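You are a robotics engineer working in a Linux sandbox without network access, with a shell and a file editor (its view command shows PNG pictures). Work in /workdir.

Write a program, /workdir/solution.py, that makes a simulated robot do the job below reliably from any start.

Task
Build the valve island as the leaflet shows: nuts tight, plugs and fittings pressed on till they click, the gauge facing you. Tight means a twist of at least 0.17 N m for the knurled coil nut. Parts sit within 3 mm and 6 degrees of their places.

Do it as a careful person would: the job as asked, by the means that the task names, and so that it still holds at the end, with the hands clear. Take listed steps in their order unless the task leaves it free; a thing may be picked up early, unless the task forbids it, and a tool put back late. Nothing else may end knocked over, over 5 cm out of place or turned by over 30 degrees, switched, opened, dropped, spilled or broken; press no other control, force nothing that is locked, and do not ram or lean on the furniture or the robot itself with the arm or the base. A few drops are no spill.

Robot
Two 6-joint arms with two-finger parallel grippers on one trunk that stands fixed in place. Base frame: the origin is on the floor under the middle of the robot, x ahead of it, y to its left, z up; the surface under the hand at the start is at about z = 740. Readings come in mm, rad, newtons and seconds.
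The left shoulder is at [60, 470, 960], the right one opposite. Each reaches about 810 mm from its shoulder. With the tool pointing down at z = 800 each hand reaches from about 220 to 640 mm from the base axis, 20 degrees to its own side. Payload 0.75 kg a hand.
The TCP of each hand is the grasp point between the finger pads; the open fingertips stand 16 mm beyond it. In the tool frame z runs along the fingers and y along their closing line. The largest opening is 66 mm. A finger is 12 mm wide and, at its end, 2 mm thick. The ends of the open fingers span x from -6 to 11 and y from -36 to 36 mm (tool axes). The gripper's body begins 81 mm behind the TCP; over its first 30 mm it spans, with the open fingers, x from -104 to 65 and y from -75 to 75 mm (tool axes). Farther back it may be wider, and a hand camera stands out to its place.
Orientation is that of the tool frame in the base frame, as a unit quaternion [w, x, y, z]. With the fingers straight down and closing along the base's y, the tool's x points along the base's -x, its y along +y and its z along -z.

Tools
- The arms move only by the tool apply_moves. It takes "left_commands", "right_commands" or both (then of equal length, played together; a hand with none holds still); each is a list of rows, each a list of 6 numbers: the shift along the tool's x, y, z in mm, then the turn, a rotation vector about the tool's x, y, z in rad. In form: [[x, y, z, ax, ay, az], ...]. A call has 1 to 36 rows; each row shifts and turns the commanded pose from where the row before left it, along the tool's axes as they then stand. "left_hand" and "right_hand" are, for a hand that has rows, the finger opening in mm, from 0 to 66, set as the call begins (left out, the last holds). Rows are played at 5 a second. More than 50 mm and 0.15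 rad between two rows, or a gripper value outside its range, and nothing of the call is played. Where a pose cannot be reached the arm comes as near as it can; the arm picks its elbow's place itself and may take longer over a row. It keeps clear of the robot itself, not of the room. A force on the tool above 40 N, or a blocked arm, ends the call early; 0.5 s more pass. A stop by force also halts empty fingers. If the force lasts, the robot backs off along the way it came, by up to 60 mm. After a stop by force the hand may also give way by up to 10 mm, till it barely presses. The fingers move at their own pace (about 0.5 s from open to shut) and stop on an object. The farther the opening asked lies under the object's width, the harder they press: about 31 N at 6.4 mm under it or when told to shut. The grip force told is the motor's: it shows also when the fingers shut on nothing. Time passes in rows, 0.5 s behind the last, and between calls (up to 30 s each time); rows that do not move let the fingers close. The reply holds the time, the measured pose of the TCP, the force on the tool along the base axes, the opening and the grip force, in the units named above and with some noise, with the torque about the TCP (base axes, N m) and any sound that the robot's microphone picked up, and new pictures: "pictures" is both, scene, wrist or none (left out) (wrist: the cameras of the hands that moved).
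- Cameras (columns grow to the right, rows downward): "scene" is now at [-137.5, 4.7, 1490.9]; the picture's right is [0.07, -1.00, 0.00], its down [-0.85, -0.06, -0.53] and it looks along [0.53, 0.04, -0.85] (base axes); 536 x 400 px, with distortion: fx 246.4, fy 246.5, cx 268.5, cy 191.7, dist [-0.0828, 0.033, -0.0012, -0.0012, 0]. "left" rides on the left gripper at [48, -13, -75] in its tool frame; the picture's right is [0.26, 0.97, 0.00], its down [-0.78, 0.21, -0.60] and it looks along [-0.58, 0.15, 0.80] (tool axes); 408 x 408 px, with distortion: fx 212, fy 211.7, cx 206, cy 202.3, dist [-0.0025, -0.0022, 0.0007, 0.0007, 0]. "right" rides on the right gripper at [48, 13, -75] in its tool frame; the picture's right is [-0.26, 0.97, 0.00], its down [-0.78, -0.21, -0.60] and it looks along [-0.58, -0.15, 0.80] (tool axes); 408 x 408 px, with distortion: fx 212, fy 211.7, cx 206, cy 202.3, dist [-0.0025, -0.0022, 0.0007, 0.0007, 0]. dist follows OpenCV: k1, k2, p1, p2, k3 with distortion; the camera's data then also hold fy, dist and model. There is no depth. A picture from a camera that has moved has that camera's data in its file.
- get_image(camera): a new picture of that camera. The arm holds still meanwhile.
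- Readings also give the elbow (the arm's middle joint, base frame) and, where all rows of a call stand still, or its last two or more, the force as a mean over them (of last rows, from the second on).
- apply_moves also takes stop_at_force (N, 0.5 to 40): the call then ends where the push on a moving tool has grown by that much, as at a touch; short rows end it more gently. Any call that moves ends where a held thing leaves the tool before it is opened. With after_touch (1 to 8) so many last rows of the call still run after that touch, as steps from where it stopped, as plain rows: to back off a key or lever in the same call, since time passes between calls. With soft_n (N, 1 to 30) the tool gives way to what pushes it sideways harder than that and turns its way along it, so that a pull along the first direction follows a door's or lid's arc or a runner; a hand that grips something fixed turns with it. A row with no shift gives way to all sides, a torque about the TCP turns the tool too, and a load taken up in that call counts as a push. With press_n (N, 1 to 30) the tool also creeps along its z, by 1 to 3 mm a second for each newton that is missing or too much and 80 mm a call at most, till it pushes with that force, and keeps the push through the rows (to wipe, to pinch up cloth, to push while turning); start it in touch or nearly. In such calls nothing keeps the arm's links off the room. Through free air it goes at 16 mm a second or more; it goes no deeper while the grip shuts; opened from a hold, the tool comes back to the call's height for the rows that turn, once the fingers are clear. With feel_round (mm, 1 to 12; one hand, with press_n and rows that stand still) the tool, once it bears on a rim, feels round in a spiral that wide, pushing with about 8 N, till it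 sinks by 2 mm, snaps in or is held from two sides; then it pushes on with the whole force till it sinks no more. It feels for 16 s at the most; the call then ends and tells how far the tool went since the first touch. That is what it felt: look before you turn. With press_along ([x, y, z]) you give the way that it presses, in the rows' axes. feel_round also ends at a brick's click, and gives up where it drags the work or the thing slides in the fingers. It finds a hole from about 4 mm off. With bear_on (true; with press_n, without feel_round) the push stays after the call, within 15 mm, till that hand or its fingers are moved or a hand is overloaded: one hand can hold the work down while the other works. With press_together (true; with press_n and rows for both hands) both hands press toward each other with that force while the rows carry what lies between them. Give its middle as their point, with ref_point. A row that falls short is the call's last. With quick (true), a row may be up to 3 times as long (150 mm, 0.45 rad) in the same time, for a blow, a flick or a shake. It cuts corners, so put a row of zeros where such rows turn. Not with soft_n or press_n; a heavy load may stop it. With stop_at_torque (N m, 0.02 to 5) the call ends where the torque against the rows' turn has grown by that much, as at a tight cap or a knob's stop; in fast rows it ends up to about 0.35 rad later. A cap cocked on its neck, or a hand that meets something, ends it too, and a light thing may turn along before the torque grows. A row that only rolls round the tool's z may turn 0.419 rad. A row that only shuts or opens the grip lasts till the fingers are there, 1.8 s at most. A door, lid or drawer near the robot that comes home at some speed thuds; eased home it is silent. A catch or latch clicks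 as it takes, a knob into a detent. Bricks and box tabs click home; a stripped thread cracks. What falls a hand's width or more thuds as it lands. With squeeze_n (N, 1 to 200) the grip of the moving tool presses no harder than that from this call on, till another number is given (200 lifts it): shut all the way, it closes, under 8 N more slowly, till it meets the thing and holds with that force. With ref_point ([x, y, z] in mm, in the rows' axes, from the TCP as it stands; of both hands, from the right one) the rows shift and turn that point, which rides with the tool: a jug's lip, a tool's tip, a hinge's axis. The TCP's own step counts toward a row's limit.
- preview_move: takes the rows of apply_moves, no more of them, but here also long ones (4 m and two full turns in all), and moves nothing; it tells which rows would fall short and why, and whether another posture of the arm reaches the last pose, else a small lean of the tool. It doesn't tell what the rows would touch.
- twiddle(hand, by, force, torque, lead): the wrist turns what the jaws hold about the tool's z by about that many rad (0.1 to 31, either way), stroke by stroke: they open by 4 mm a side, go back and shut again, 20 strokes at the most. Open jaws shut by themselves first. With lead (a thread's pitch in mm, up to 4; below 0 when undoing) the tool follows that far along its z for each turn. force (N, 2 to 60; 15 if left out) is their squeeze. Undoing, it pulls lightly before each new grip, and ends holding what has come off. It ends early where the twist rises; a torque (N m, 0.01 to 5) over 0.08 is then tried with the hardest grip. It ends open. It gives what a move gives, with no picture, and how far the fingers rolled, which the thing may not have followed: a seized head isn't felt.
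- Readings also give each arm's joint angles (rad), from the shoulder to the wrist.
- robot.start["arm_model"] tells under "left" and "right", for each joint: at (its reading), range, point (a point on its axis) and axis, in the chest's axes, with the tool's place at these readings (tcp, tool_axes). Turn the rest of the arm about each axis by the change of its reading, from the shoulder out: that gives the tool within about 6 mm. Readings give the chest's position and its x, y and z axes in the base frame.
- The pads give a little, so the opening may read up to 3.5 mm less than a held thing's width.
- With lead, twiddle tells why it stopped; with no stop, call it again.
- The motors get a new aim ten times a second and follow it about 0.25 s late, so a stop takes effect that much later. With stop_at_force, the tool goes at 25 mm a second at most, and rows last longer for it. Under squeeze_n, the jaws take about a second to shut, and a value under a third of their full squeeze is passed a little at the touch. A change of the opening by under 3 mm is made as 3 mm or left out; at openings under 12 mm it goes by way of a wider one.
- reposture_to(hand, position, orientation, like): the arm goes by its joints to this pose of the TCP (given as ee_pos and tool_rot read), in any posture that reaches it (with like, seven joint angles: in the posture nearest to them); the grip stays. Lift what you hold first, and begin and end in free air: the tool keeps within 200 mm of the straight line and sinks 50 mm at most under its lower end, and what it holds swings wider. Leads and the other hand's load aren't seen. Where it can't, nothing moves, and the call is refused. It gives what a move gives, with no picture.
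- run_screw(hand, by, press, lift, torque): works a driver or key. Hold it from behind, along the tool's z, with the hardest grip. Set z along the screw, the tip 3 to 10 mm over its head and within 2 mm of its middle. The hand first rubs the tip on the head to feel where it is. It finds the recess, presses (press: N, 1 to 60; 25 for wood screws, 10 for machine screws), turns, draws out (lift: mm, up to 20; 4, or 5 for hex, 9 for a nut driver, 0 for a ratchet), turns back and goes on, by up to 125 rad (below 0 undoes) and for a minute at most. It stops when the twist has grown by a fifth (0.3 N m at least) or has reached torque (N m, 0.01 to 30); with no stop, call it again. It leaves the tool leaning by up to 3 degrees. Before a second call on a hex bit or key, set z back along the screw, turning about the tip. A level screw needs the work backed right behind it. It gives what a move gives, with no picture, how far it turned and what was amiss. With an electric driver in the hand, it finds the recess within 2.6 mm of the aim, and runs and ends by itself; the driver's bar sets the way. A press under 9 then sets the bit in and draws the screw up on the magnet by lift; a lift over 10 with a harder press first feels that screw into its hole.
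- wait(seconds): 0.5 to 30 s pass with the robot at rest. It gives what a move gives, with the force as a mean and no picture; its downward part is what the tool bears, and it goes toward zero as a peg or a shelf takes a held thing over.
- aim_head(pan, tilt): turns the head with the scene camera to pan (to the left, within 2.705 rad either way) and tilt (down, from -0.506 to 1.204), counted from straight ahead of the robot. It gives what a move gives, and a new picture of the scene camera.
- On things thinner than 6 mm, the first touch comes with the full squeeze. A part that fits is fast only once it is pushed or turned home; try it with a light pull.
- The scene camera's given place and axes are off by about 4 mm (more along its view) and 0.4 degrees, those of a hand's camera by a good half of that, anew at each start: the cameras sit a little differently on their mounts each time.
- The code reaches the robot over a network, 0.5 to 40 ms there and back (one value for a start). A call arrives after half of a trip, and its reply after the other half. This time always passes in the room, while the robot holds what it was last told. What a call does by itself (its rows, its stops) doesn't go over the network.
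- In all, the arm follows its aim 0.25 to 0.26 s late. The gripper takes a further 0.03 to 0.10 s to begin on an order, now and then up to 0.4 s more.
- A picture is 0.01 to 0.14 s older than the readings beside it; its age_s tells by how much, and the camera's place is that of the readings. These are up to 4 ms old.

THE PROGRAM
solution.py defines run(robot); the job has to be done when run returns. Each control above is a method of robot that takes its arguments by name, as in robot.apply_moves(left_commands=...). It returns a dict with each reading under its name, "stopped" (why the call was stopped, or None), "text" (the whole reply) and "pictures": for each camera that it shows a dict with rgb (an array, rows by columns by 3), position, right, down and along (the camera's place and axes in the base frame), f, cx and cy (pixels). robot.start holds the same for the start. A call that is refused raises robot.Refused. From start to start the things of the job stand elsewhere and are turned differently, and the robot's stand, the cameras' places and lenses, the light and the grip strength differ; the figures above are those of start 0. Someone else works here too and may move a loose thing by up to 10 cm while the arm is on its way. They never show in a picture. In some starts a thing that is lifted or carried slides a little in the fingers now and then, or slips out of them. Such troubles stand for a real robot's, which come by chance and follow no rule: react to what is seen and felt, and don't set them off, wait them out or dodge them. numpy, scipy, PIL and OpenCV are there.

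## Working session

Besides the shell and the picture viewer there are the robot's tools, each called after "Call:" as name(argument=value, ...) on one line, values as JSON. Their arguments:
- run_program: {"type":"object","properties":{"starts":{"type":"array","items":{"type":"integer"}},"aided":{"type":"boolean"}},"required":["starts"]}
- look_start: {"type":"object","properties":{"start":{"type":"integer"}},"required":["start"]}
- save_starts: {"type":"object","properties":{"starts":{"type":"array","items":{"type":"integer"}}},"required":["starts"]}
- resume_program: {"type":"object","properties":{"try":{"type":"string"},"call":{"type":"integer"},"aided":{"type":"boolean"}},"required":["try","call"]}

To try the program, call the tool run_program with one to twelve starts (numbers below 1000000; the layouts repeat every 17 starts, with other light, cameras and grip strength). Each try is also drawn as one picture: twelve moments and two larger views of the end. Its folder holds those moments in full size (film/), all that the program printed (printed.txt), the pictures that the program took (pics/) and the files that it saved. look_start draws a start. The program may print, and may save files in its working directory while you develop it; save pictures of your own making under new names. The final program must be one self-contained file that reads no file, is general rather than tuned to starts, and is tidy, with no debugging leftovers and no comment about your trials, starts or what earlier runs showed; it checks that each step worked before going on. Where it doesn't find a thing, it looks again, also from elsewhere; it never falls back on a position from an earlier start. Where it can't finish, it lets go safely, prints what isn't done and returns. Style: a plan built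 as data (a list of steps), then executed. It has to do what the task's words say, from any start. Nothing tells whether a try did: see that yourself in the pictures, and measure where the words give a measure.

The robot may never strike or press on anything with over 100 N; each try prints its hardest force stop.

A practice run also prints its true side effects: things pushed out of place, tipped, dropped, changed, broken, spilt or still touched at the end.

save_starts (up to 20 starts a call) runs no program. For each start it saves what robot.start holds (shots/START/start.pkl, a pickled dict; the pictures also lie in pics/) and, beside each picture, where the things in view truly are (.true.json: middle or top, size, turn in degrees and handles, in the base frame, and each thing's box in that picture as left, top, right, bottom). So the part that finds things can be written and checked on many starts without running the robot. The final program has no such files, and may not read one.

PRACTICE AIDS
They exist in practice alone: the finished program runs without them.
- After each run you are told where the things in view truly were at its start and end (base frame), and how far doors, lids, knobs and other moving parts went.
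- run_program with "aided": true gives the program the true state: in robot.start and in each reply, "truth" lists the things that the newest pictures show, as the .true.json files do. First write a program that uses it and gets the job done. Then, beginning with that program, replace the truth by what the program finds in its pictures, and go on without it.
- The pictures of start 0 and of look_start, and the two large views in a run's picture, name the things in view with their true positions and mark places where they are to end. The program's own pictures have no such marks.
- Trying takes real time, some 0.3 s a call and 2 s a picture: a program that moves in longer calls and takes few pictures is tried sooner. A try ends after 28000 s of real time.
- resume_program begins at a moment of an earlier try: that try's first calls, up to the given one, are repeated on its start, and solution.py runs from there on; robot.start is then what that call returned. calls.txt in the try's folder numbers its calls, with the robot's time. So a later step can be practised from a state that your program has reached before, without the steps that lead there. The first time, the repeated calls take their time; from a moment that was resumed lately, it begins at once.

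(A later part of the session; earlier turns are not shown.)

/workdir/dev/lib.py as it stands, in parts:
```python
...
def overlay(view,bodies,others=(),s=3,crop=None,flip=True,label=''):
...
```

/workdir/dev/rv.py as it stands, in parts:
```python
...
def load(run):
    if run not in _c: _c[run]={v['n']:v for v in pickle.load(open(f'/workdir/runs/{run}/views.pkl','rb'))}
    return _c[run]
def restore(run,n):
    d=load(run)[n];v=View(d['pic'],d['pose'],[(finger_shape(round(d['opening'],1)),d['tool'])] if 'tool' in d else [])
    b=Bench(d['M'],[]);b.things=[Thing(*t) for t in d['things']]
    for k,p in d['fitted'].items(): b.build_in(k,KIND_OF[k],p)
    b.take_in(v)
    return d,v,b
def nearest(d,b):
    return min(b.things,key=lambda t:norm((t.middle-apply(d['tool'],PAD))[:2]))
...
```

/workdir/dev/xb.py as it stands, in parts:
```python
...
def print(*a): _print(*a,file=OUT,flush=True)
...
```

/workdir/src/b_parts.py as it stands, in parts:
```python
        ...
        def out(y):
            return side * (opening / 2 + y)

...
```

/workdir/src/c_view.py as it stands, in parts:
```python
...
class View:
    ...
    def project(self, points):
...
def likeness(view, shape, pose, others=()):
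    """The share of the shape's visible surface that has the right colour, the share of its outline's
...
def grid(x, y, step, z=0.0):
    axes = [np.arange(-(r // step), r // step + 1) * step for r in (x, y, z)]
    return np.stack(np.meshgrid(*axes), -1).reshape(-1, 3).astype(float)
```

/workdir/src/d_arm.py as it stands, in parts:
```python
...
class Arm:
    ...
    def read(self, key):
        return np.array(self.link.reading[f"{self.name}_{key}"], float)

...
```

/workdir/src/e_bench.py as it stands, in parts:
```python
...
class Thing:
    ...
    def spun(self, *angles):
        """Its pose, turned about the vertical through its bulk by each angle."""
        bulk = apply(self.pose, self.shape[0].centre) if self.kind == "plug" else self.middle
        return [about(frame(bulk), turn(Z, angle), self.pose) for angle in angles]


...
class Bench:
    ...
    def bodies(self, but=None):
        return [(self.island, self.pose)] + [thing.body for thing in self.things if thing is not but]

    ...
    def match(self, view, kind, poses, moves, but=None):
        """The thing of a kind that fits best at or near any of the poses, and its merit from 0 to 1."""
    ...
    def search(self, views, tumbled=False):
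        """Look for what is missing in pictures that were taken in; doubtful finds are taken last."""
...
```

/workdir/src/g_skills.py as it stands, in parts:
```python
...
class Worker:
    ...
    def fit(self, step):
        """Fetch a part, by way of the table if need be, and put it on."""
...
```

```bash
cd /workdir; awk '/===== tighten green nut/,/===== fit red nut/' runs/025_start2/out.txt | cut -c1-170 | grep -v ">>"; awk '/===== fit red valve/,/===== fit blue coil/' runs/025_start3/out.txt | cut -c1-200 | grep -v "   low"
```

```text
[519 p65 t927 c32] ===== tighten green nut
[519 p65 t927 c32] STEP tighten green nut 0
[519 p65 t927 c32] tighten right [86. -6.] 136.0
[522 p65 t934 c32]   settle [ 0.3 -0.4  0.1]
[523 p66 t934 c32]   register False 0.84 464 [ 0.2   0.41 -0.09  0.57 -0.15  0.05]
[523 p66 t934 c32]   inspect green nut 0.96 72 [-0.1   0.11  7.58  0.44 -0.26 -0.  ]
[526 p66 t940 c32]    stroke 7.58 True -6.0 22.1
[529 p66 t950 c32]    stroke 7.27 True -6.0 22.8
[532 p66 t960 c32]    stroke 6.95 True -6.0 22.3
[535 p66 t969 c32]    stroke 6.63 True -6.0 22.1
[538 p66 t979 c32]    stroke 6.31 True -6.0 22.8
[542 p67 t986 c33]   register False 0.73 383 [-0.31 -0.05  0.16 -0.29 -0.18 -0.05]
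[542 p67 t986 c33]   inspect green nut 0.92 71 [0.01 0.65 5.92 0.57 0.11 0.  ]
[544 p67 t991 c33]    stroke 5.92 True -6.0 22.3
[547 p67 t1001 c33]    stroke 5.6 True -6.0 22.3
[550 p67 t1010 c33]    stroke 5.28 True -6.0 22.8
[553 p67 t1020 c33]    stroke 4.96 True -6.0 22.1
[556 p67 t1029 c33]    stroke 4.64 True -6.0 22.8
[559 p67 t1035 c33]   settle [ 0.2 -0.3 -3.7]
[560 p68 t1035 c33]   register False 0.73 352 [ 0.2  -0.74  0.1  -0.08 -0.25 -0.31]
[560 p68 t1035 c33]   inspect green nut 0.86 66 [-0.03  0.87  4.23  0.92  0.27  0.  ]
[562 p68 t1040 c33]    stroke 4.23 True -6.0 22.1
[565 p68 t1049 c33]    stroke 3.91 True -6.0 22.8
[568 p68 t1059 c33]    stroke 3.59 True -6.0 22.3
[571 p68 t1068 c33]    stroke 3.27 True -6.0 22.6
[574 p68 t1077 c33]    stroke 2.95 True -6.0 22.6
[578 p69 t1083 c34]   register False 0.73 391 [-0.34  0.46 -0.01  0.03 -0.02  0.14]
[578 p69 t1083 c34]   inspect green nut 0.85 70 [ 0.05  0.58  2.69  0.55  0.01 -0.  ]
[580 p69 t1088 c34]    stroke 2.69 True -6.0 22.1
[583 p69 t1098 c34]    stroke 2.37 True -6.0 22.8
[586 p69 t1108 c34]    stroke 2.05 True -6.0 22.1
[589 p69 t1117 c34]    stroke 1.73 True -6.0 22.8
[592 p69 t1126 c34]    stroke 1.41 True -6.0 22.1
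[595 p69 t1132 c34]   settle [ 0.  -0.3 -2.4]
[596 p70 t1132 c34]   register False 0.74 366 [ 0.39 -0.74  0.49  0.04 -0.3  -0.28]
[596 p70 t1132 c34]   inspect green nut 0.83 70 [ 0.01  0.97  0.98  0.78  0.13 -0.  ]
[598 p70 t1135 c34]   trouble raised: the fingers have missed the green nut
[598 p70 t1135 c34] TROUBLE the fingers have missed the green nut
[600 p70 t1137 c34] STEP tighten green nut 1
[600 p70 t1137 c34] tighten right [86. -6.] 136.0
[604 p71 t1141 c35]   register False 0.8 416 [ 0.62  0.73 -0.39  0.04  0.42  0.01]
[604 p71 t1141 c35]   inspect green nut 0.96 78 [-0.13  0.24  1.09  0.81  0.03 -0.  ]
[607 p71 t1147 c35]    stroke 1.09 True -6.0 22.6
[610 p71 t1157 c35]    stroke 0.77 True -6.0 22.8
[613 p71 t1169 c35]    stroke 0.45 False 1.6666666666666572 22.1
[618 p71 t1177 c35]   trouble raised: the fingers have missed the green nut
[618 p71 t1177 c35] TROUBLE the fingers have missed the green nut
[620 p71 t1179 c35] STEP tighten green nut 2
[620 p71 t1179 c35] tighten right [86. -6.] 136.0
[624 p72 t1183 c35]   register False 0.81 491 [-0.04  0.76 -0.19  0.29 -0.05  0.11]
[624 p72 t1183 c35]   inspect green nut 0.93 71 [-0.14  0.19  0.17  0.83  0.26  0.  ]
[627 p72 t1187 c35]    stroke 0.17 False 70.66666666666667 22.1
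[632 p72 t1193 c35]    stroke 0.17 False 70.66666666666667 22.1
[637 p72 t1198 c35]   settle [ 0.6 -0.1 -2.3]
[638 p73 t1198 c35]   register False 0.72 354 [-0.01 -0.93  0.43 -0.17 -0.24 -0.28]
[638 p73 t1198 c36]   inspect green nut 0.86 72 [ 0.01  0.84  0.13  0.9  -0.   -0.  ]
[639 p73 t1200 c36] ===== fit red nut
[147 p23 t251 c14] ===== fit red valve
[147 p23 t251 c14] STEP fit red valve 0
[147 p23 t251 c16] take red valve left 10.5 [420.34 204.22 739.52] [-5.  0. 17.] False
[153 p24 t261 c16]   match red valve 1.0 (array([420.57, 203.46, 739.92]), -3, 1)
[155 p24 t264 c16]   miss [ 1.65  0.64 -0.27] 36.8
[156 p24 t265 c16]   shut 27.3 33.3
[157 p24 t266 c16] put down red valve [440.    44.1  740.05] 10.4
[161 p25 t273 c16]   hold 0.99 153 [ 0.06 -0.01 -0.21  0.89  0.1  -0.35]
[163 p25 t275 c16]   landed [-0.59 -1.26 -0.58  0.06  0.34 -0.13]
[166 p25 t279 c16] take red valve right 1.1 [441.26  43.51 740.05] [-5.  0. 17.] True
[172 p26 t291 c16]   match red valve 1.0 (array([442.27,  43.3 , 739.13]), 89, 1)
[174 p26 t294 c16]   miss [-1.68  0.65 -0.42] 36.8
[175 p26 t295 c16]   shut 27.2 33.7
[178 p26 t300 c17]   >> apply_moves stopped in row 7 (right hand): the held thing left the tool; the commanded pose is now the measured one ['stopped in row 7 (right hand): the held thing left the too
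[178 p26 t300 c17]   trouble raised: the right arm was stopped: stopped in row 7 (right hand): the held thing left the tool; the commanded pose is now the measured one
[178 p26 t300 c17] TROUBLE the right arm was stopped: stopped in row 7 (right hand): the held thing left the tool; the commanded pose is now the measured one
[178 p26 t300 c17] lost red valve
[180 p26 t302 c17] STEP fit red valve 1
[189 p28 t322 c17]   register False 0.87 1145 [-0.22  0.29 -1.02 -0.07 -0.13 -0.05]
[189 p28 t322 c19]   match red valve 0.99 (array([489.96,  56.24, 752.83]), 92, 91)
[189 p28 t322 c24] take red valve right 15.8 [489.96  56.24 752.83] [-14.   0.  13.] False
[195 p29 t342 c24]   match red valve 1.0 (array([488.88,  56.08, 753.11]), 92, 90)
[197 p29 t345 c24]   miss [-1.6  -0.12  0.55] 35.0
[198 p29 t346 c24]   shut 25.8 32.7
[199 p29 t347 c24] put down red valve [440.  43. 758.] 15.1
[203 p30 t354 c24]   hold 0.97 112 [-0.76 -0.09  0.09 -0.8   0.82  0.41]
[205 p30 t357 c25]   landed [ 0.76 -0.18  0.2   0.06 -0.19 -0.03]
[208 p30 t361 c25] take red valve right 2.7 [439.82  42.8  758.  ] [-5.  0. 17.] True
[212 p30 t374 c25]   settle [ 0.4 -0.5 -0.4]
[213 p31 t374 c25]   match red valve 0.97 (array([438.74,  18.77, 757.41]), -131, 90)
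[213 p31 t374 c32] take red valve left 12.1 [438.74  18.77 757.41] [-5.  0. 17.] False
[219 p31 t398 c32]   settle [-0.8 -0.1 -0.9]
[220 p32 t398 c32]   match red valve 0.74 (array([439.81,  17.8 , 757.93]), -39, 90)
[222 p32 t402 c32]   miss [ 0.41 -0.54  0.27] 36.8
[223 p32 t404 c32]   shut 27.2 33.4
[224 p32 t405 c32] put down red valve [474.1    0.   740.05] 11.0
[227 p32 t413 c32]   settle [ 0.2 -0.3  0.4]
[228 p33 t413 c32]   hold 0.98 247 [ 0.35  0.07  0.48 -0.17 -0.28 -0.04]
[230 p33 t415 c32]   landed [-0.18 -0.31 -0.92  0.18  0.17 -0.05]
[233 p33 t419 c33] take red valve right 1.1 [473.92  -0.31 740.05] [-5.  0. 17.] True
[238 p33 t433 c33]   settle [ 0.1  0.7 -0.2]
[239 p34 t433 c33]   match red valve 1.0 (array([472.99,  -1.55, 738.78]), 0, 0)
[241 p34 t436 c33]   miss [-0.87 -0.02 -0.78] 36.8
[242 p34 t437 c33]   shut 27.2 33.2
[247 p35 t443 c33]   hold 0.97 232 [-1.11 -0.22  0.38 -0.3  -0.67  0.32]
[247 p35 t443 c33]   register False 0.85 340 [ 0.15  0.29 -0.25 -0.09 -0.02  0.03]
[250 p36 t445 c33]   hold 0.97 230 [-0.01  0.02 -0.02 -0.02 -0.02 -0.02]
[250 p36 t445 c33]   register False 0.84 372 [-0.04 -0.18  0.06  0.16  0.09  0.08]
[267 p37 t483 c34]   hold 0.95 199 [-0.02 -0.04  0.12  0.21  0.14 -0.05]
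[267 p37 t483 c34]   register False 0.68 234 [-0.03 -0.28  0.89  0.05 -0.64 -0.35]
[270 p37 t487 c34] lost red valve
[272 p38 t488 c34]   register False 0.81 450 [ 0.16  0.16 -0.21 -0.2   0.11 -0.01]
[272 p38 t488 c34]   inspect red valve 0.98 180 [ 0.41  0.53 -0.31  0.52  0.26  0.1 ]
[272 p38 t488 c34] ===== fit blue coil
```

```bash
cd /workdir && cat > dev/sum.sh <<'E'
#!/bin/bash
# sum.sh NNN : troubles in each run
for d in /workdir/runs/$1_start*; do echo "## $(basename $d): $(tail -1 $d/out.txt)"; grep -E "trouble raised|Traceback|Error|fell|thud|pop|crack|stopped" $d/out.txt | grep -v "   low" | grep -v "torque grew" | grep -v "raised: the .* arm was stopped" | cut -c1-150 | head -${2:-25}; done
E
dev/sum.sh 026; cat > tmp/l.py <<'E'
import pickle,sys,numpy as np
np.set_printoptions(precision=2,suppress=True,linewidth=200)
run,arm,a,b=sys.argv[1],sys.argv[2],int(sys.argv[3]),int(sys.argv[4])
L=pickle.load(open(f'/workdir/runs/{run}/log.pkl','rb'))
for i in range(a-1,b):
    t,k,r=L[i]
    print(i+1,t,{x:(len(y) if 'commands' in x else y) for x,y in k.items() if x not in('position','orientation','like')},r.get('t'),r.get(arm+'_ee_pos'),r.get(arm+'_gripper_width'),r.get(arm+'_gripper_force'),r.get(arm+'_ft_force'),r.get(arm+'_moment'),(r.get('stopped') or '')[:40])
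E
python tmp/l.py 025_start2 right 590 600; python tmp/l.py 025_start2 right 611 620
```

```text
## 026_start10: [954 p113 t1806 c51] END
[461 p59 t844 c31]   trouble raised: the fingers have missed the blue nut
[602 p71 t1174 c35]   trouble raised: the fingers have missed the green nut
## 026_start4: [965 p111 t1799 c49] END
[479 p59 t881 c30]   trouble raised: the fingers have missed the blue nut
## 026_start5: [961 p112 t1847 c51] END
[573 p68 t1110 c33]   trouble raised: the fingers have missed the green nut
[594 p69 t1162 c34]   trouble raised: the fingers have missed the green nut
[769 p86 t1530 c41]   trouble raised: the plug is not where it was
## 026_start6: [966 p111 t1822 c49] END
## 026_start7: [954 p112 t1822 c50] END
[149 p24 t258 c17]   trouble raised: the red valve is not where it was
[578 p69 t1128 c34]   trouble raised: the fingers have missed the green nut
## 026_start8: [938 p109 t1810 c47] END
[563 p66 t1095 c31]   trouble raised: the fingers have missed the green nut
## 026_start9: [1036 p118 t1914 c56] END
[55 p12 t88 c13]   trouble raised: the blue valve is not where it was
[180 p27 t289 c22]   >> reposture_to stopped (left hand): the held thing left the tool; the commanded pose is now the measured one ['stopped (left han
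[183 p28 t292 c22]   trouble raised: the red valve does not sit right in the fingers
[194 p29 t309 c23]   trouble raised: the red valve is not where it was
[534 p64 t951 c35]   trouble raised: the fingers have missed the blue nut
[650 p74 t1213 c39]   trouble raised: the fingers have missed the green nut
[794 p86 t1532 c44]   trouble raised: the fingers have missed the red nut
590 apply_moves {'right_commands': 18, 'right_hand': 34.0} 1121.4 [588.3, -58.1, 838.7] 33.8 0.1 [-12.6, -7.2, 3.0] [0.09, 0.12, -0.04] 
591 apply_moves {'right_commands': 2, 'right_hand': 0.0} 1122.5 [588.0, -57.7, 838.9] 22.3 32.3 [-15.8, -8.4, 1.9] [0.11, -0.1, -0.08] 
592 apply_moves {'right_commands': 15, 'stop_at_torque': 0.2} 1126.4 [580.4, -43.7, 846.7] 22.1 33.6 [-10.2, -11.7, 2.0] [0.22, 0.16, 0.05] 
593 apply_moves {'right_commands': 18, 'right_hand': 34.0} 1130.8 [588.7, -57.4, 838.4] 34.3 0.0 [-13.2, -6.6, 1.5] [0.03, 0.12, -0.04] 
594 reposture_to {'hand': 'right'} 1131.5 [588.9, -57.5, 837.0] 34.3 0.2 [10.2, 5.9, -1.3] [-0.05, 0.04, -0.06] 
595 wait {'seconds': 0.5} 1132.5 [588.9, -57.8, 834.6] 34.3 0.0 [10.6, 5.3, -2.2] [-0.05, 0.06, -0.01] 
596 get_image {'camera': 'right'} None None None None None None 
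597 apply_moves {'right_commands': 2, 'right_hand': 0.0} 1133.8 [588.5, -58.3, 834.6] 29.0 32.8 [1.2, -0.2, 0.6] [0.13, -0.1, 0.05] 
598 apply_moves {'right_commands': 2, 'right_hand': 34.0} 1135.0 [588.5, -58.2, 834.8] 34.1 0.0 [4.0, 1.0, -1.8] [-0.08, -0.03, -0.03] 
599 apply_moves {'right_commands': 2, 'right_hand': 34.1} 1135.9 [588.5, -58.2, 835.0] 34.1 0.2 [4.0, 2.7, -1.1] [-0.07, 0.02, -0.02] 
600 apply_moves {'right_commands': 5} 1137.4 [588.4, -58.4, 872.2] 34.1 0.1 [-1.1, -0.5, -3.7] [0.08, -0.09, -0.01] 
611 apply_moves {'right_commands': 18, 'right_hand': 34.0} 1161.2 [588.1, -57.4, 838.3] 33.6 0.1 [-14.7, -6.7, 2.1] [0.01, 0.02, -0.1] 
612 apply_moves {'right_commands': 2, 'right_hand': 0.0} 1162.3 [588.1, -57.0, 838.3] 22.3 33.6 [-15.9, -8.3, 2.2] [0.05, -0.02, -0.03] 
613 apply_moves {'right_commands': 15, 'stop_at_torque': 0.2} 1168.7 [581.0, -43.9, 846.1] 22.1 32.8 [4.6, 7.6, 2.2] [-0.04, 0.12, -0.41] stopped in row 15 (right hand): the torq
614 apply_moves {'right_commands': 2, 'right_hand': 34.0} 1169.8 [579.8, -42.2, 843.6] 34.1 0.1 [6.2, 9.0, -1.6] [-0.05, -0.01, -0.1] 
615 reposture_to {'hand': 'right'} 1170.5 [579.6, -42.5, 843.3] 34.1 0.0 [-0.3, 0.7, -0.1] [0.04, 0.0, 0.06] 
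616 apply_moves {'right_commands': 17, 'right_hand': 34.0} 1174.6 [589.5, -56.8, 837.0] 34.1 0.0 [-12.0, -6.0, 1.3] [0.08, 0.03, -0.1] 
617 apply_moves {'right_commands': 2, 'right_hand': 0.0} 1175.7 [588.4, -56.5, 836.9] 28.8 33.0 [-4.2, -2.1, 2.1] [0.0, 0.1, 0.08] 
618 apply_moves {'right_commands': 2, 'right_hand': 34.0} 1176.8 [588.1, -56.5, 837.2] 33.8 0.1 [-13.6, -7.4, 1.4] [0.1, 0.03, -0.09] 
619 apply_moves {'right_commands': 2, 'right_hand': 34.0} 1177.7 [588.2, -56.5, 837.2] 33.8 0.1 [-14.3, -6.8, 1.4] [0.05, 0.03, -0.09] 
620 apply_moves {'right_commands': 5} 1179.3 [588.8, -57.5, 872.2] 33.8 0.1 [-0.4, -0.8, -3.9] [0.04, -0.06, 0.03] 
```

```bash
cd /workdir && awk '/===== fit red valve/,/===== fit blue coil/' runs/026_start9/out.txt | cut -c1-170 | grep -v "   low"; python tmp/l.py 026_start9 left 176 190; awk '/===== fit blue plug/,/===== fit green plug/' runs/026_start5/out.txt | cut -c1-170 | grep -v "   low"
```

```text
[169 p26 t271 c20] ===== fit red valve
[169 p26 t271 c20] STEP fit red valve 0
[169 p26 t271 c21] take red valve left 10.4 [399.95  79.25 738.97] [-5.  0. 17.] False
[174 p26 t283 c21]   settle [ 0.3 -0.4 -0.1]
[175 p27 t283 c22]   match red valve 0.95 (array([399.61,  79.32, 738.7 ]), -10, 1)
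[177 p27 t286 c22]   miss [-0.35 -1.57  0.13] 36.8
[178 p27 t287 c22]   shut 27.3 32.8
[179 p27 t288 c22] put down red valve [364.1   20.   740.05] 10.3
[180 p27 t289 c22]   >> reposture_to stopped (left hand): the held thing left the tool; the commanded pose is now the measured one ['stopped (left hand): the held thing l
[183 p28 t292 c22]   hold 0.0 0 [ 0.  0. -0. -0.  0.  0.]
[183 p28 t292 c22]   trouble raised: the red valve does not sit right in the fingers
[185 p28 t295 c22]   landed [-3.56  6.01 -8.1   1.21  0.71 -0.02]
[188 p28 t299 c22] take red valve right 1.1 [360.54  26.01 740.05] [-5.  0. 17.] True
[194 p29 t309 c22]   match red valve 0.0 (array([349.36,  23.34, 740.06]), 8, 0)
[194 p29 t309 c23] lost red valve
[194 p29 t309 c23]   match red valve 0.89 (array([409.12,  79.83, 739.93]), -1, 0)
[194 p29 t309 c23]   trouble raised: the red valve is not where it was
[194 p29 t309 c23] TROUBLE the red valve is not where it was
[195 p29 t311 c23] STEP fit red valve 1
[195 p29 t311 c23] take red valve right 13.4 [409.12  79.83 739.93] [-32.   0.  20.] True
[200 p30 t322 c23]   match red valve 0.98 (array([408.89,  80.54, 740.07]), -1, 0)
[202 p30 t325 c23]   miss [ 0.66  0.08 -0.27] 36.8
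[203 p30 t326 c23]   shut 27.3 33.0
[207 p30 t332 c23]   settle [-0.6 -1.5 -0.4]
[208 p31 t332 c23]   hold 0.96 180 [-0.05 -0.04  0.49 -0.25  0.15  0.1 ]
[208 p31 t332 c23]   register False 0.91 412 [-0.1   0.12 -0.36  0.07 -0.13 -0.05]
[211 p32 t335 c23]   hold 0.97 182 [-0.02  0.01  0.03 -0.04  0.04 -0.03]
[211 p32 t335 c24]   register False 0.93 511 [-0.05  0.4  -0.09 -0.02 -0.02  0.01]
[248 p33 t425 c24]   hold 0.97 141 [ 0.24 -0.03 -3.08  0.01 12.43  0.71]
[248 p33 t425 c24]   register False 0.94 471 [-0.09 -0.2  -0.1  -0.01 -0.11  0.01]
[267 p34 t464 c25]   hold 0.97 117 [-0.18 -0.16  0.45  0.53  0.79  0.37]
[267 p34 t464 c25]   register False 0.83 394 [-0.19  0.31 -0.12  0.21  0.1   0.01]
[270 p34 t468 c25] lost red valve
[271 p34 t468 c25]   settle [0.  0.1 0.5]
[272 p35 t468 c25]   register False 0.91 652 [ 0.17 -0.12 -0.48 -0.16  0.01  0.09]
[272 p35 t468 c25]   inspect red valve 1.0 115 [-0.25  0.27  0.07  0.08  0.04 -0.2 ]
[272 p35 t468 c25] ===== fit blue coil
176 apply_moves {'left_commands': 5, 'left_hand': 36.8} 284.6 [407.8, 77.6, 787.5] 37.3 0.1 [-6.4, 6.3, 2.5] [0.04, 0.11, 0.01] 
177 apply_moves {'left_commands': 5} 286.2 [408.6, 76.8, 769.4] 37.3 0.1 [0.8, -1.6, 2.6] [0.06, 0.08, 0.12] 
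178 apply_moves {'left_commands': 2, 'left_hand': 0.0} 287.3 [408.8, 76.7, 769.3] 27.3 32.8 [-0.2, -1.1, 4.4] [-0.03, -0.05, 0.07] 
179 apply_moves {'left_commands': 3} 288.4 [409.3, 75.1, 793.9] 28.6 0.2 [4.6, -5.0, -4.5] [-0.08, -0.09, 0.07] 
180 reposture_to {'hand': 'left'} 289.1 [409.5, 75.5, 795.5] 0.0 24.5 [-3.3, 4.5, -0.3] [-0.09, -0.02, -0.01] stopped (left hand): the held thing left
181 apply_moves {'left_commands': 7} 291.0 [372.7, 20.4, 792.3] 0.0 23.5 [-6.3, 8.9, 1.1] [-0.01, -0.09, -0.13] 
182 wait {'seconds': 0.5} 292.0 [372.7, 20.3, 792.3] 0.0 23.7 [-6.6, 8.7, 1.3] [-0.02, -0.1, -0.09] 
183 get_image {'camera': 'left'} None None None None None None 
184 apply_moves {'left_commands': 4} 293.7 [372.4, 20.1, 774.8] 0.0 23.5 [1.6, -0.8, 2.5] [0.06, 0.07, -0.07] 
185 apply_moves {'left_commands': 4} 295.1 [369.0, 24.6, 762.5] 0.0 23.7 [-6.4, 9.1, 2.4] [-0.06, -0.07, -0.13] 
186 apply_moves {'left_commands': 2} 296.0 [368.1, 26.0, 760.5] 0.0 24.3 [1.1, -0.5, 1.5] [-0.03, 0.05, -0.09] 
187 apply_moves {'left_commands': 2, 'left_hand': 37.0} 297.1 [367.7, 26.5, 760.3] 37.0 0.1 [-0.4, 1.8, 1.9] [-0.09, 0.02, -0.08] 
188 apply_moves {'left_commands': 5} 298.6 [367.2, 27.2, 801.6] 37.0 0.1 [-0.3, 0.1, -4.1] [-0.02, -0.1, -0.06] 
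189 reposture_to {'hand': 'left'} 299.4 [367.1, 27.2, 801.8] 37.0 0.0 [-0.6, 1.1, -1.0] [-0.04, -0.08, -0.01] 
190 apply_moves {'left_commands': 17} 303.4 [454.2, 326.7, 1003.2] 37.0 0.0 [6.5, -2.3, 1.1] [0.05, 0.07, 0.04] 
[737 p81 t1477 c39] ===== fit blue plug
[737 p81 t1477 c39] STEP fit blue plug 0
[737 p81 t1477 c39] take plug right 3.0 [ 486.96 -113.84  739.6 ] [ 0.  0. 17.] True
[741 p81 t1488 c39]   settle [-0.1 -0.4 -0.7]
[742 p82 t1488 c39]   match plug 0.59 (array([ 487.81, -113.19,  740.65]), -11, 0)
[744 p82 t1491 c39]   miss [ 1.38 -1.33  0.43] 30.6
[745 p82 t1492 c39]   shut 20.7 32.5
[750 p83 t1499 c39]   hold 0.79 94 [-0.22  0.36 -0.35 -0.51  0.48 -0.62]
[750 p83 t1499 c40]   register False 0.8 1052 [-0.05 -0.1   0.88  0.15  0.12  0.35]
[753 p84 t1502 c40]   hold 0.82 102 [ 0.19  0.2  -0.53 -0.25 -0.09 -0.21]
[753 p84 t1502 c40]   register False 0.8 1004 [ 0.11 -0.19  0.35  0.11  0.26  0.02]
[760 p84 t1518 c40]   >> apply_moves None ['heard: snap']
[763 p84 t1523 c40] lost plug
[764 p84 t1524 c40]   settle [0.  0.1 2.8]
[765 p85 t1524 c40]   register False 0.84 960 [-0.18 -0.34 -0.27  0.11 -0.01  0.1 ]
[765 p85 t1524 c40]   inspect blue plug 0.77 124 [ 0.53  0.1   0.43  0.34 -0.67 -0.63]
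[765 p85 t1524 c40] ===== fit green plug
```

```bash
cd /workdir && awk '/===== fit red valve/,/===== fit blue coil/' runs/026_start9/out.txt | cut -c1-130 | grep  "   low" | awk 'NR%2==1' ; awk '/===== fit green plug/,/===== fit red plug/' runs/026_start5/out.txt | cut -c1-170 | grep -v "   low"; for d in runs/02[56]_start*; do echo $d $(awk '/=====/{if(n)printf "%s:%d ",n,c; n=$7$8$9; c=0} /   low/{c++} END{printf "%s:%d",n,c}' $d/out.txt | sed 's/[a-z]*nut:0//g'); done
```

```text
[212 p32 t335 c24]    low [-0.77 -0.27 66.96] [0.51 0.3 ] 0 0 [ 0.4 -0.7  1.4] 27.3 []
[214 p32 t340 c24]    low [ 0.34 -0.86 56.04] [0.81 0.41] 0 0 [-5.3 -6.7  1. ] 27.3 []
[216 p32 t346 c24]    low [ 1.05  0.6  56.14] [0.81 0.41] 2 1 [-2.8 -0.9 -1.9] 27.3 []
[218 p32 t351 c24]    low [ 1.    0.67 55.89] [0.81 0.41] 4 3 [6.1 7.4 0.4] 27.3 []
[220 p32 t356 c24]    low [ 0.88  0.81 55.27] [0.81 0.41] 6 5 [-9.8 -8.1  8.6] 27.3 []
[222 p32 t361 c24]    low [-1.25  0.49 51.06] [0.81 0.41] 0 8 [2.7 4.6 2.7] 27.3 []
[224 p32 t366 c24]    low [-1.14  0.67 51.05] [0.81 0.41] 2 1 [2.5 4.2 1.9] 27.3 []
[226 p32 t371 c24]    low [-1.11  0.65 50.8 ] [0.81 0.41] 4 3 [-12.  -10.2   9.2] 27.3 []
[228 p32 t376 c24]    low [-1.15  0.78 50.55] [0.81 0.41] 6 5 [1.2 4.6 2.8] 27.3 []
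[230 p32 t382 c24]    low [-1.41  0.87 49.25] [0.81 0.41] 1 0 [-13.1  -9.   10.8] 27.3 []
[232 p32 t386 c24]    low [-1.41  0.56 49.65] [0.81 0.41] 3 2 [-14.  -10.9   8.1] 27.3 []
[234 p32 t392 c24]    low [-1.44  0.66 49.87] [0.81 0.41] 5 4 [3.  5.1 2.7] 27.3 []
[236 p32 t397 c24]    low [-1.15  0.94 48.78] [0.81 0.41] 7 6 [-11.7 -10.5  12.2] 27.3 []
[238 p32 t402 c24]    low [-1.12  0.55 48.15] [0.81 0.41] 1 0 [-9.9 -5.8  3.5] 27.3 []
[240 p32 t407 c24]    low [-0.83  0.78 48.67] [0.81 0.41] 3 2 [4.9 5.2 1.5] 27.3 []
[242 p32 t412 c24]    low [-0.59  0.82 48.6 ] [0.81 0.41] 5 4 [-12.7 -11.6   9.9] 27.3 []
[244 p32 t417 c24]    low [-0.74  0.72 47.38] [0.81 0.41] 7 6 [1.6 4.6 4.2] 27.3 []
[249 p33 t426 c24]    low [-0.49 -1.32 77.89] [-0.15 -0.16] 0 0 [-8.5 -7.3 -0.4] 27.3 []
[251 p33 t427 c24]    low [ 0.09  0.24 69.28] [ 0.01 -0.19] 0 0 [0.6 1.5 2.6] 27.3 []
[253 p33 t432 c24]    low [-1.01  0.03 57.52] [-0.03 -0.28] 0 0 [-4.5 -2.9 -3.1] 27.3 []
[255 p33 t438 c24]    low [-0.29 -0.14 48.74] [-0.03 -0.28] 0 0 [10.6  8.1 -3.2] 27.3 []
[257 p33 t442 c24]    low [-0.52 -0.46 38.69] [-0.03 -0.28] 0 0 [-8.6 -7.6  0.2] 27.3 []
[259 p33 t448 c24]    low [-0.1   0.48 29.15] [-0.03 -0.28] 0 0 [ 6.3  6.5 -3.9] 27.3 []
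[261 p33 t453 c25]    low [-0.51 -0.26 19.85] [-0.03 -0.28] 0 0 [ 8.5  6.7 -3. ] 27.3 []
[263 p33 t458 c25]    low [-0.75  0.03  8.69] [-0.03 -0.28] 0 0 [-8.  -7.3  0.7] 27.3 []
[265 p33 t463 c25]    low [-0.32  0.51 -0.13] [-0.03 -0.28] 0 0 [ 8.7  8.5 -4.3] 27.3 []
[765 p85 t1524 c40] ===== fit green plug
[765 p85 t1524 c40] STEP fit green plug 0
[765 p85 t1524 c40] take plug right 2.8 [ 415.45 -262.85  739.66] [ 0.  0. 17.] True
[769 p86 t1530 c41]   match plug 0.0 (array([ 403.09, -254.26,  739.63]), 8, 0)
[769 p86 t1530 c41] lost plug
[769 p86 t1530 c41]   match plug 0.8 (array([ 428.13, -335.28,  739.87]), 5, 0)
[769 p86 t1530 c41]   trouble raised: the plug is not where it was
[769 p86 t1530 c41] TROUBLE the plug is not where it was
[770 p86 t1532 c41] STEP fit green plug 1
[770 p86 t1532 c41] take plug right 6.3 [ 505.78 -342.45  739.53] [ 0.  0. 17.] True
[773 p86 t1539 c41]   settle [ 0.6  0.  -0.5]
[774 p87 t1539 c41]   match plug 0.82 (array([ 505.32, -342.03,  738.72]), 20, 0)
[776 p87 t1542 c41]   miss [-2.38 -2.22 -1.58] 30.6
[777 p87 t1544 c41]   miss [ 0.5   0.55 -0.37] 30.6
[778 p87 t1545 c41]   shut 20.7 33.0
[783 p88 t1552 c41]   hold 0.8 126 [-0.83  0.2   0.09 -0.34 -0.01 -0.11]
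[783 p88 t1552 c42]   register False 0.75 1409 [ 0.57  0.14 -0.13  0.04  0.78 -0.05]
[786 p89 t1555 c42]   hold 0.8 125 [ 0.03 -0.02 -0.03  0.04  0.21 -0.04]
[786 p89 t1555 c42]   register False 0.71 1268 [ 0.79  0.14 -0.43 -0.1   0.85 -0.03]
[793 p89 t1572 c42]   >> apply_moves None ['heard: snap']
[796 p89 t1576 c42] lost plug
[797 p89 t1577 c42]   settle [0.  0.  0.9]
[798 p90 t1577 c43]   register False 0.76 1476 [ 0.54 -0.4  -0.27  0.03  0.1  -0.01]
[798 p90 t1577 c43]   inspect green plug 0.96 138 [-0.72  0.06  0.28  0.34 -0.46 -0.01]
[798 p90 t1577 c43] ===== fit red plug
runs/025_start0 bluevalve:15 greenvalve:15 redvalve:14 bluecoil:10 greencoil:11 redcoil:11 bluenut:3 greennut:3 rednut:3 blueplug:13 greenplug:6 redplug:6 rearleftsilencer:6 frontleftsilencer:7 frontrightelbow:8 rearrightgauge:7
runs/025_start1 bluevalve:14 greenvalve:14 redvalve:17 bluecoil:11 greencoil:13 redcoil:10 bluenut:3 greennut:3 rednut:3 blueplug:7 greenplug:6 redplug:6 rearleftsilencer:6 frontleftsilencer:7 frontrightelbow:8 rearrightgauge:7
runs/025_start2 bluevalve:16 greenvalve:15 redvalve:15 bluecoil:10 greencoil:11 redcoil:11 bluenut:2 greennut:3 rednut:3 blueplug:5 greenplug:7 redplug:6 rearleftsilencer:6 frontleftsilencer:7 frontrightelbow:9 rearrightgauge:7
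runs/025_start3 bluevalve:16 greenvalve:15 redvalve:15 bluecoil:10 greencoil:12 redcoil:11 bluenut:2 greennut:2 rednut:3 blueplug:7 greenplug:7 redplug:6 rearleftsilencer:6 frontleftsilencer:10 frontrightelbow:10 rearrightgauge:6
runs/026_start10 bluevalve:15 greenvalve:15 redvalve:14 bluecoil:10 greencoil:10 redcoil:9 bluenut:14 greennut:8 rednut:4 blueplug:6 greenplug:5 redplug:6 rearleftsilencer:7 frontleftsilencer:6 frontrightelbow:9 rearrightgauge:6
runs/026_start4 bluevalve:14 greenvalve:16 redvalve:15 bluecoil:14 greencoil:12 redcoil:13 bluenut:2 greennut:3 rednut:2 blueplug:7 greenplug:6 redplug:6 rearleftsilencer:6 frontleftsilencer:6 frontrightelbow:9 rearrightgauge:7
runs/026_start5 bluevalve:16 greenvalve:14 redvalve:14 bluecoil:9 greencoil:10 redcoil:11 bluenut:4 greennut:4 rednut:3 blueplug:7 greenplug:7 redplug:6 rearleftsilencer:5 frontleftsilencer:7 frontrightelbow:10 rearrightgauge:7
runs/026_start6 bluevalve:16 greenvalve:14 redvalve:15 bluecoil:9 greencoil:10 redcoil:10 bluenut:8 greennut:3 rednut:3 blueplug:10 greenplug:8 redplug:6 rearleftsilencer:6 frontleftsilencer:8 frontrightelbow:13 rearrightgauge:7
runs/026_start7 bluevalve:14 greenvalve:14 redvalve:14 bluecoil:10 greencoil:11 redcoil:10 bluenut:3 greennut:3 rednut:3 blueplug:6 greenplug:6 redplug:6 rearleftsilencer:6 frontleftsilencer:7 frontrightelbow:8 rearrightgauge:7
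runs/026_start8 bluevalve:16 greenvalve:19 redvalve:15 bluecoil:10 greencoil:11 redcoil:11 bluenut:3 greennut:3 rednut:2 blueplug:6 greenplug:6 redplug:6 rearleftsilencer:6 frontleftsilencer:8 frontrightelbow:7 rearrightgauge:7
runs/026_start9 bluevalve:17 greenvalve:15 redvalve:51 bluecoil:9 greencoil:11 redcoil:10 bluenut:3 greennut:2 rednut:2 blueplug:5 greenplug:6 redplug:6 rearleftsilencer:6 frontleftsilencer:7 frontrightelbow:14 rearrightgauge:7
```

```bash
cd /workdir && cat > dev/stats.py <<'E'
import glob,re,sys,collections,numpy as np
D=collections.defaultdict(list)
for pat in sys.argv[1:]:
  for f in sorted(glob.glob(f'/workdir/runs/{pat}_start*/out.txt')):
    run=f.split('/')[-2];step='survey';prev=''
    for l in open(f):
        m=re.match(r'\[(\d+) p(\d+) t\d+ c\d+\]\s+(.*)',l)
        if not m: continue
        t=m[3];w=t.split();at=f'{run[:3]}s{run[9:]}p{m[2]}'
        if w[0]=='=====': step=w[-1]
        if w[0]=='match' and prev in('take','settle'):
            D['match '+step].append((float(re.search(r' (\d\.\d+) ',t)[1]),at))
        if w[0]=='hold': D['hold '+step].append((float(w[1]),at))
        if w[0]=='register' and step!='survey': D['register '+step].append((float(w[2]),at))
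        if w[0]=='inspect':
            D['inspect '+step].append((float(re.search(r' (\d\.\d+) ',t)[1]),at))
            v=np.array(t[t.index('[')+1:-1].split(),float)
            if step!='nut': D['-z '+step].append((-v[2],at))
            D['-xy '+step].append((-round(np.hypot(*v[:2]),2),at));D['-tilt '+step].append((-round(np.hypot(*v[3:5]),2),at));D['-spin '+step].append((-abs(v[5]),at))
        if w[0]=='take': D['-cost '+step].append((-float(re.search(r'(left|right) (\S+)',t)[2]),at))
        prev=w[0]
for k in sorted(D):
    v=sorted(D[k]);print(f'{k:18} n{len(v):4} med {v[len(v)//2][0]:5.2f}',' '.join(f'{a:.2f}@{b}' for a,b in v[:4]))
E
python dev/stats.py 025 026
```

```text
-cost coil         n  55 med -6.10 -42.50@026s6p42 -15.40@026s5p42 -12.20@026s10p33 -11.90@026s6p35
-cost elbow        n  11 med -1.70 -3.70@026s5p104 -2.00@025s3p111 -1.90@025s2p105 -1.80@025s0p102
-cost gauge        n  11 med -2.80 -4.40@026s10p109 -3.20@025s0p106 -2.90@026s6p107 -2.80@025s1p108
-cost nut          n  33 med -4.00 -5.00@026s6p49 -5.00@026s9p54 -4.90@025s0p49 -4.90@025s2p50
-cost plug         n  34 med -2.90 -6.70@026s6p89 -6.30@026s5p86 -6.10@025s1p82 -5.20@026s10p83
-cost silencer     n  33 med -4.80 -15.10@025s0p92 -15.10@026s4p93 -15.10@026s6p93 -15.00@025s2p95
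-cost valve        n  62 med -10.40 -15.80@025s3p28 -15.40@026s9p11 -15.40@026s9p12 -13.40@026s9p29
-spin coil         n  33 med -0.19 -0.71@026s4p49 -0.50@025s0p35 -0.41@026s10p47 -0.41@026s9p40
-spin elbow        n  11 med -0.24 -1.43@026s4p107 -0.66@026s10p109 -0.50@026s5p108 -0.43@025s2p109
-spin gauge        n  11 med -0.27 -0.41@025s2p113 -0.35@026s7p112 -0.35@026s9p118 -0.34@025s3p119
-spin nut          n 255 med -0.00 -0.01@026s5p71 -0.01@026s7p56 -0.01@026s8p68 -0.01@026s8p69
-spin plug         n  33 med -0.38 -1.98@026s4p85 -1.40@025s3p93 -1.33@026s7p94 -0.99@026s9p92
-spin silencer     n  22 med -0.00 -0.00@025s0p102 -0.00@025s0p98 -0.00@025s1p100 -0.00@025s1p104
-spin valve        n  33 med -0.21 -1.31@026s5p16 -0.87@026s10p23 -0.57@025s1p31 -0.57@026s10p28
-tilt coil         n  33 med -0.31 -0.87@026s4p49 -0.58@025s0p35 -0.55@026s6p49 -0.49@026s4p35
-tilt elbow        n  11 med -0.17 -0.43@025s3p115 -0.31@026s8p105 -0.28@026s4p107 -0.27@026s5p108
-tilt gauge        n  11 med -0.26 -0.75@026s10p113 -0.42@026s9p118 -0.31@025s2p113 -0.28@025s0p110
-tilt nut          n 255 med -0.64 -2.24@026s7p72 -2.05@026s5p71 -2.02@026s7p56 -1.72@026s8p68
-tilt plug         n  33 med -0.56 -1.67@025s2p87 -1.39@026s8p83 -1.36@025s0p84 -1.35@026s6p85
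-tilt silencer     n  22 med -0.24 -1.14@026s6p99 -0.73@026s10p101 -0.69@026s7p100 -0.62@025s2p101
-tilt valve        n  33 med -0.23 -0.96@025s1p31 -0.90@026s9p26 -0.71@026s5p16 -0.63@025s0p30
-xy coil           n  33 med -0.43 -0.85@025s1p50 -0.69@026s10p33 -0.64@025s1p36 -0.62@025s1p43
-xy elbow          n  11 med -0.30 -0.55@025s2p109 -0.51@026s10p109 -0.38@025s1p108 -0.38@026s8p105
-xy gauge          n  11 med -0.15 -0.42@026s8p109 -0.26@025s2p113 -0.20@026s5p112 -0.18@026s4p111
-xy nut            n 255 med -0.55 -1.24@025s1p57 -1.16@025s3p68 -1.16@026s10p61 -1.15@025s1p62
-xy plug           n  33 med -0.48 -1.14@026s4p85 -0.94@026s9p92 -0.87@026s7p86 -0.84@025s3p97
-xy silencer       n  22 med -0.39 -0.86@026s10p101 -0.79@025s2p101 -0.64@025s1p100 -0.64@025s3p107
-xy valve          n  33 med -0.36 -0.74@025s2p31 -0.71@026s5p16 -0.70@026s10p23 -0.70@026s8p16
-z coil            n  33 med  0.04 -1.46@026s8p40 -1.31@025s1p43 -1.23@025s0p42 -1.03@026s5p42
-z elbow           n  11 med -0.33 -2.65@025s3p115 -1.57@026s5p108 -1.48@026s9p114 -0.44@025s1p108
-z gauge           n  11 med  0.61 0.28@025s1p112 0.46@026s5p112 0.49@025s0p110 0.58@026s4p111
-z plug            n  33 med -0.13 -1.13@025s3p93 -0.90@026s4p85 -0.73@026s10p87 -0.64@025s2p91
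-z silencer        n  22 med  0.72 -0.14@025s1p104 0.02@025s3p107 0.08@026s8p97 0.26@026s5p100
-z valve           n  33 med  0.23 -0.40@026s9p26 -0.30@025s1p31 -0.15@026s5p16 -0.07@026s9p35
hold coil          n 121 med  0.88 0.70@026s10p32 0.71@025s1p35 0.74@026s6p33 0.74@026s9p38
hold elbow         n  22 med  0.95 0.89@025s3p114 0.89@026s9p113 0.91@026s7p107 0.92@026s10p108
hold gauge         n  22 med  0.92 0.84@026s8p108 0.86@026s4p110 0.88@026s10p112 0.88@026s8p107
hold nut           n  70 med  0.94 0.84@026s6p53 0.85@026s8p60 0.86@026s6p51 0.87@025s2p52
hold plug          n  66 med  0.77 0.65@025s2p86 0.68@025s0p91 0.68@025s2p85 0.68@025s3p100
hold silencer      n  55 med  0.88 0.76@026s9p105 0.78@026s9p104 0.80@026s4p98 0.81@025s1p98
hold valve         n 122 med  0.96 0.00@026s9p28 0.70@026s6p18 0.71@026s10p20 0.73@026s10p18
inspect coil       n  33 med  0.97 0.90@025s2p50 0.93@026s6p42 0.95@025s1p50 0.95@025s3p57
inspect elbow      n  11 med  1.00 0.94@026s9p114 0.95@026s6p107 0.96@026s4p107 0.98@025s3p115
inspect gauge      n  11 med  0.96 0.93@025s0p110 0.93@026s10p113 0.95@026s4p111 0.96@025s1p112
inspect nut        n 255 med  0.96 0.82@026s7p69 0.83@025s2p70 0.84@026s9p74 0.84@026s9p87
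inspect plug       n  33 med  0.85 0.74@026s10p95 0.74@026s4p89 0.77@025s2p87 0.77@026s5p85
inspect silencer   n  22 med  0.94 0.84@026s10p101 0.85@025s1p100 0.86@025s0p98 0.86@025s3p107
inspect valve      n  33 med  1.00 0.83@026s9p26 0.93@025s1p16 0.95@025s0p16 0.96@025s1p31
match coil         n  55 med  0.94 0.73@026s6p43 0.77@025s0p31 0.80@026s5p43 0.81@026s10p29
match elbow        n  11 med  0.88 0.79@025s1p105 0.81@026s10p106 0.83@025s2p106 0.83@026s8p102
match gauge        n  11 med  0.91 0.82@026s5p109 0.86@026s6p108 0.87@026s10p110 0.90@026s4p108
match nut          n  33 med  1.00 0.93@026s5p72 0.97@026s10p62 0.97@026s4p62 0.97@026s5p61
match plug         n  34 med  0.84 0.00@026s5p86 0.56@025s2p84 0.58@026s8p80 0.59@026s5p82
match silencer     n  33 med  0.91 0.69@025s0p95 0.70@026s8p98 0.72@026s4p96 0.77@025s3p102
match valve        n  62 med  0.97 0.00@025s1p24 0.00@025s2p17 0.00@026s7p24 0.00@026s9p12
register coil      n 132 med  0.87 0.68@025s1p35 0.70@026s6p35 0.71@025s1p49 0.71@025s3p56
register elbow     n  33 med  0.76 0.68@026s6p106 0.71@025s2p109 0.71@026s6p107 0.72@025s2p107
register gauge     n  33 med  0.80 0.73@025s2p112 0.74@025s3p118 0.74@026s10p112 0.75@025s2p113
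register nut       n 325 med  0.82 0.62@025s2p59 0.64@026s8p55 0.64@026s8p57 0.64@026s9p63
register plug      n  99 med  0.78 0.66@025s1p93 0.67@026s10p94 0.68@025s2p94 0.69@025s3p100
register silencer  n  66 med  0.78 0.68@026s6p98 0.68@026s6p99 0.69@025s1p102 0.69@025s1p103
register valve     n 135 med  0.86 0.67@025s2p30 0.67@026s5p22 0.67@026s6p22 0.68@025s3p37
```

```bash
cd /workdir && cat > tmp/c.py <<'E'
exec(open('/workdir/dev/rv.py').read())
ims=[]
for run,n in (('025_start2',84),('026_start8',80),('026_start5',82),('025_start0',95),('026_start6',43),('025_start1',105)):
    d,v,b=restore(run,n);t=nearest(d,b)
    f,m=b.match(v,t.kind,t.spun(-10,0,10),grid(12,12,1.5),but=t)
    others=b.bodies(t)+v.hiding
    s=fit(v,t.shape,f.pose,(4,4,1.2,.7,.7,8),others,(2,2))
    print(run,n,t.kind,m,s.share,s.count,likeness(v,t.shape,f.pose,others))
    px=v.project(f.middle);u,w=np.int32(px)
    print('   tone',np.exp(v.tones[w-3:w+3,u-3:u+3].reshape(-1,3).mean(0))-10, t.shape[0].colour)
    ims.append(cv2.resize(overlay(v,[f.body],others,s=5,crop=25),(420,420)))
cv2.imwrite('/workdir/tmp/o.png',np.vstack([np.hstack(ims[:3]),np.hstack(ims[3:])]))
E
python tmp/c.py; awk '/===== fit red coil/,/===== fit blue nut/' runs/026_start6/out.txt | cut -c1-170 | grep -v "   low"
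```

```text
  match plug 0.56 (array([ 484.56, -155.66,  738.78]), -36, 0)
025_start2 84 plug 0.5647286821705426 0.7076023391812866 121 (np.float64(0.5333333333333333), np.float64(1.0), np.float64(3501.120529230445))
   tone [37.38 36.33 35.94] [162. 162. 165.]
  match plug 0.58 (array([ 459.01, -148.08,  739.59]), -27, 0)
026_start8 80 plug 0.5766346185614696 0.7951219512195122 163 (np.float64(0.5451977401129944), np.float64(1.0), np.float64(3364.2050679794365))
   tone [42.08 40.78 40.38] [162. 162. 165.]
  match plug 0.59 (array([ 487.81, -113.19,  740.65]), -11, 0)
026_start5 82 plug 0.59353421217828 0.7305389221556886 122 (np.float64(0.5819209039548022), np.float64(1.0), np.float64(3319.5781475665017))
   tone [41.9  41.52 40.95] [162. 162. 165.]
  match silencer 0.69 (array([482.3 ,   2.61, 748.1 ]), -180, 90)
025_start0 95 silencer 0.6851851851851852 0.6851851851851852 74 (np.float64(0.8974358974358975), np.float64(1.0), np.float64(1796.3102435565775))
   tone [175.93 126.34  65.77] [160. 103.  48.]
  match coil 0.73 (array([683.83, 101.61, 738.69]), 5, 0)
026_start6 43 coil 0.7268275869839678 0.9548022598870056 169 (np.float64(0.6987951807228916), np.float64(0.45231607629427795), np.float64(8326.261834065694))
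   tone [13.86 13.37 13.75] [62. 62. 63.]
  match elbow 0.79 (array([ 648.79, -244.95,  746.39]), 21, 0)
025_start1 105 elbow 0.7916051875436826 0.9746835443037974 77 (np.float64(0.5950920245398773), np.float64(0.9908814589665653), np.float64(1500.2508231734957))
   tone [69.58 55.63 45.8 ] [62. 62. 63.]
[289 p42 t475 c23] ===== fit red coil
[289 p42 t475 c23] STEP fit red coil 0
[289 p42 t475 c24] take coil left 42.5 [684.55 101.3  738.79] [-1.  0. 21.] False
[294 p42 t485 c24]   settle [ 0.3 -0.1  0.4]
[295 p43 t485 c24]   match coil 0.73 (array([683.83, 101.61, 738.69]), 5, 0)
[297 p43 t488 c24]   miss [-0.36 -0.43 -0.07] 41.266666666666666
[298 p43 t489 c24]   shut 27.4 32.8
[299 p43 t491 c24] put down coil [455.02  34.02 740.05] 11.4
[302 p43 t497 c24]   settle [-0.1  0.3 -0.7]
[303 p44 t497 c24]   hold 0.78 169 [ 0.21  0.15 -1.22 -2.99  0.41 -0.71]
[305 p44 t499 c24]   landed [ 0.53  0.66 -0.6   0.08 -0.01 -0.16]
[308 p44 t503 c24] take coil right 1.2 [455.36  34.8  740.05] [-1.  0. 18.] True
[314 p45 t517 c25]   match coil 0.95 (array([455.25,  34.65, 738.48]), 15, 0)
[316 p45 t520 c25]   miss [-0.3   0.4  -0.88] 36.6
[317 p45 t521 c25]   shut 27.0 33.6
[322 p46 t527 c25]   hold 0.86 221 [-1.46 -0.11  0.34 -0.22 -0.03  0.36]
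[322 p46 t527 c25]   register False 0.95 485 [-0.45 -0.63  0.52  0.46 -0.23  0.3 ]
[325 p47 t529 c25]   hold 0.85 253 [-0.07  0.07  0.01 -0.19 -0.32 -0.22]
[325 p47 t529 c25]   register False 0.86 514 [-0.25 -0.27 -0.19  0.14 -0.3   0.01]
[337 p48 t554 c25]   hold 0.91 238 [ 0.26  0.   -0.2  -0.12  0.55  0.33]
[337 p48 t554 c26]   register False 0.72 522 [-0.05 -0.24  0.54 -0.02 -0.27 -0.08]
[340 p48 t558 c26] lost coil
[341 p48 t559 c26]   settle [0.3 0.  0.5]
[342 p49 t559 c26]   register False 0.86 553 [-0.2   0.05 -0.06  0.2  -0.21  0.01]
[342 p49 t559 c26]   inspect red coil 0.96 262 [ 0.4   0.29 -0.26 -0.3   0.46 -0.34]
[342 p49 t559 c26] ===== fit blue nut
```

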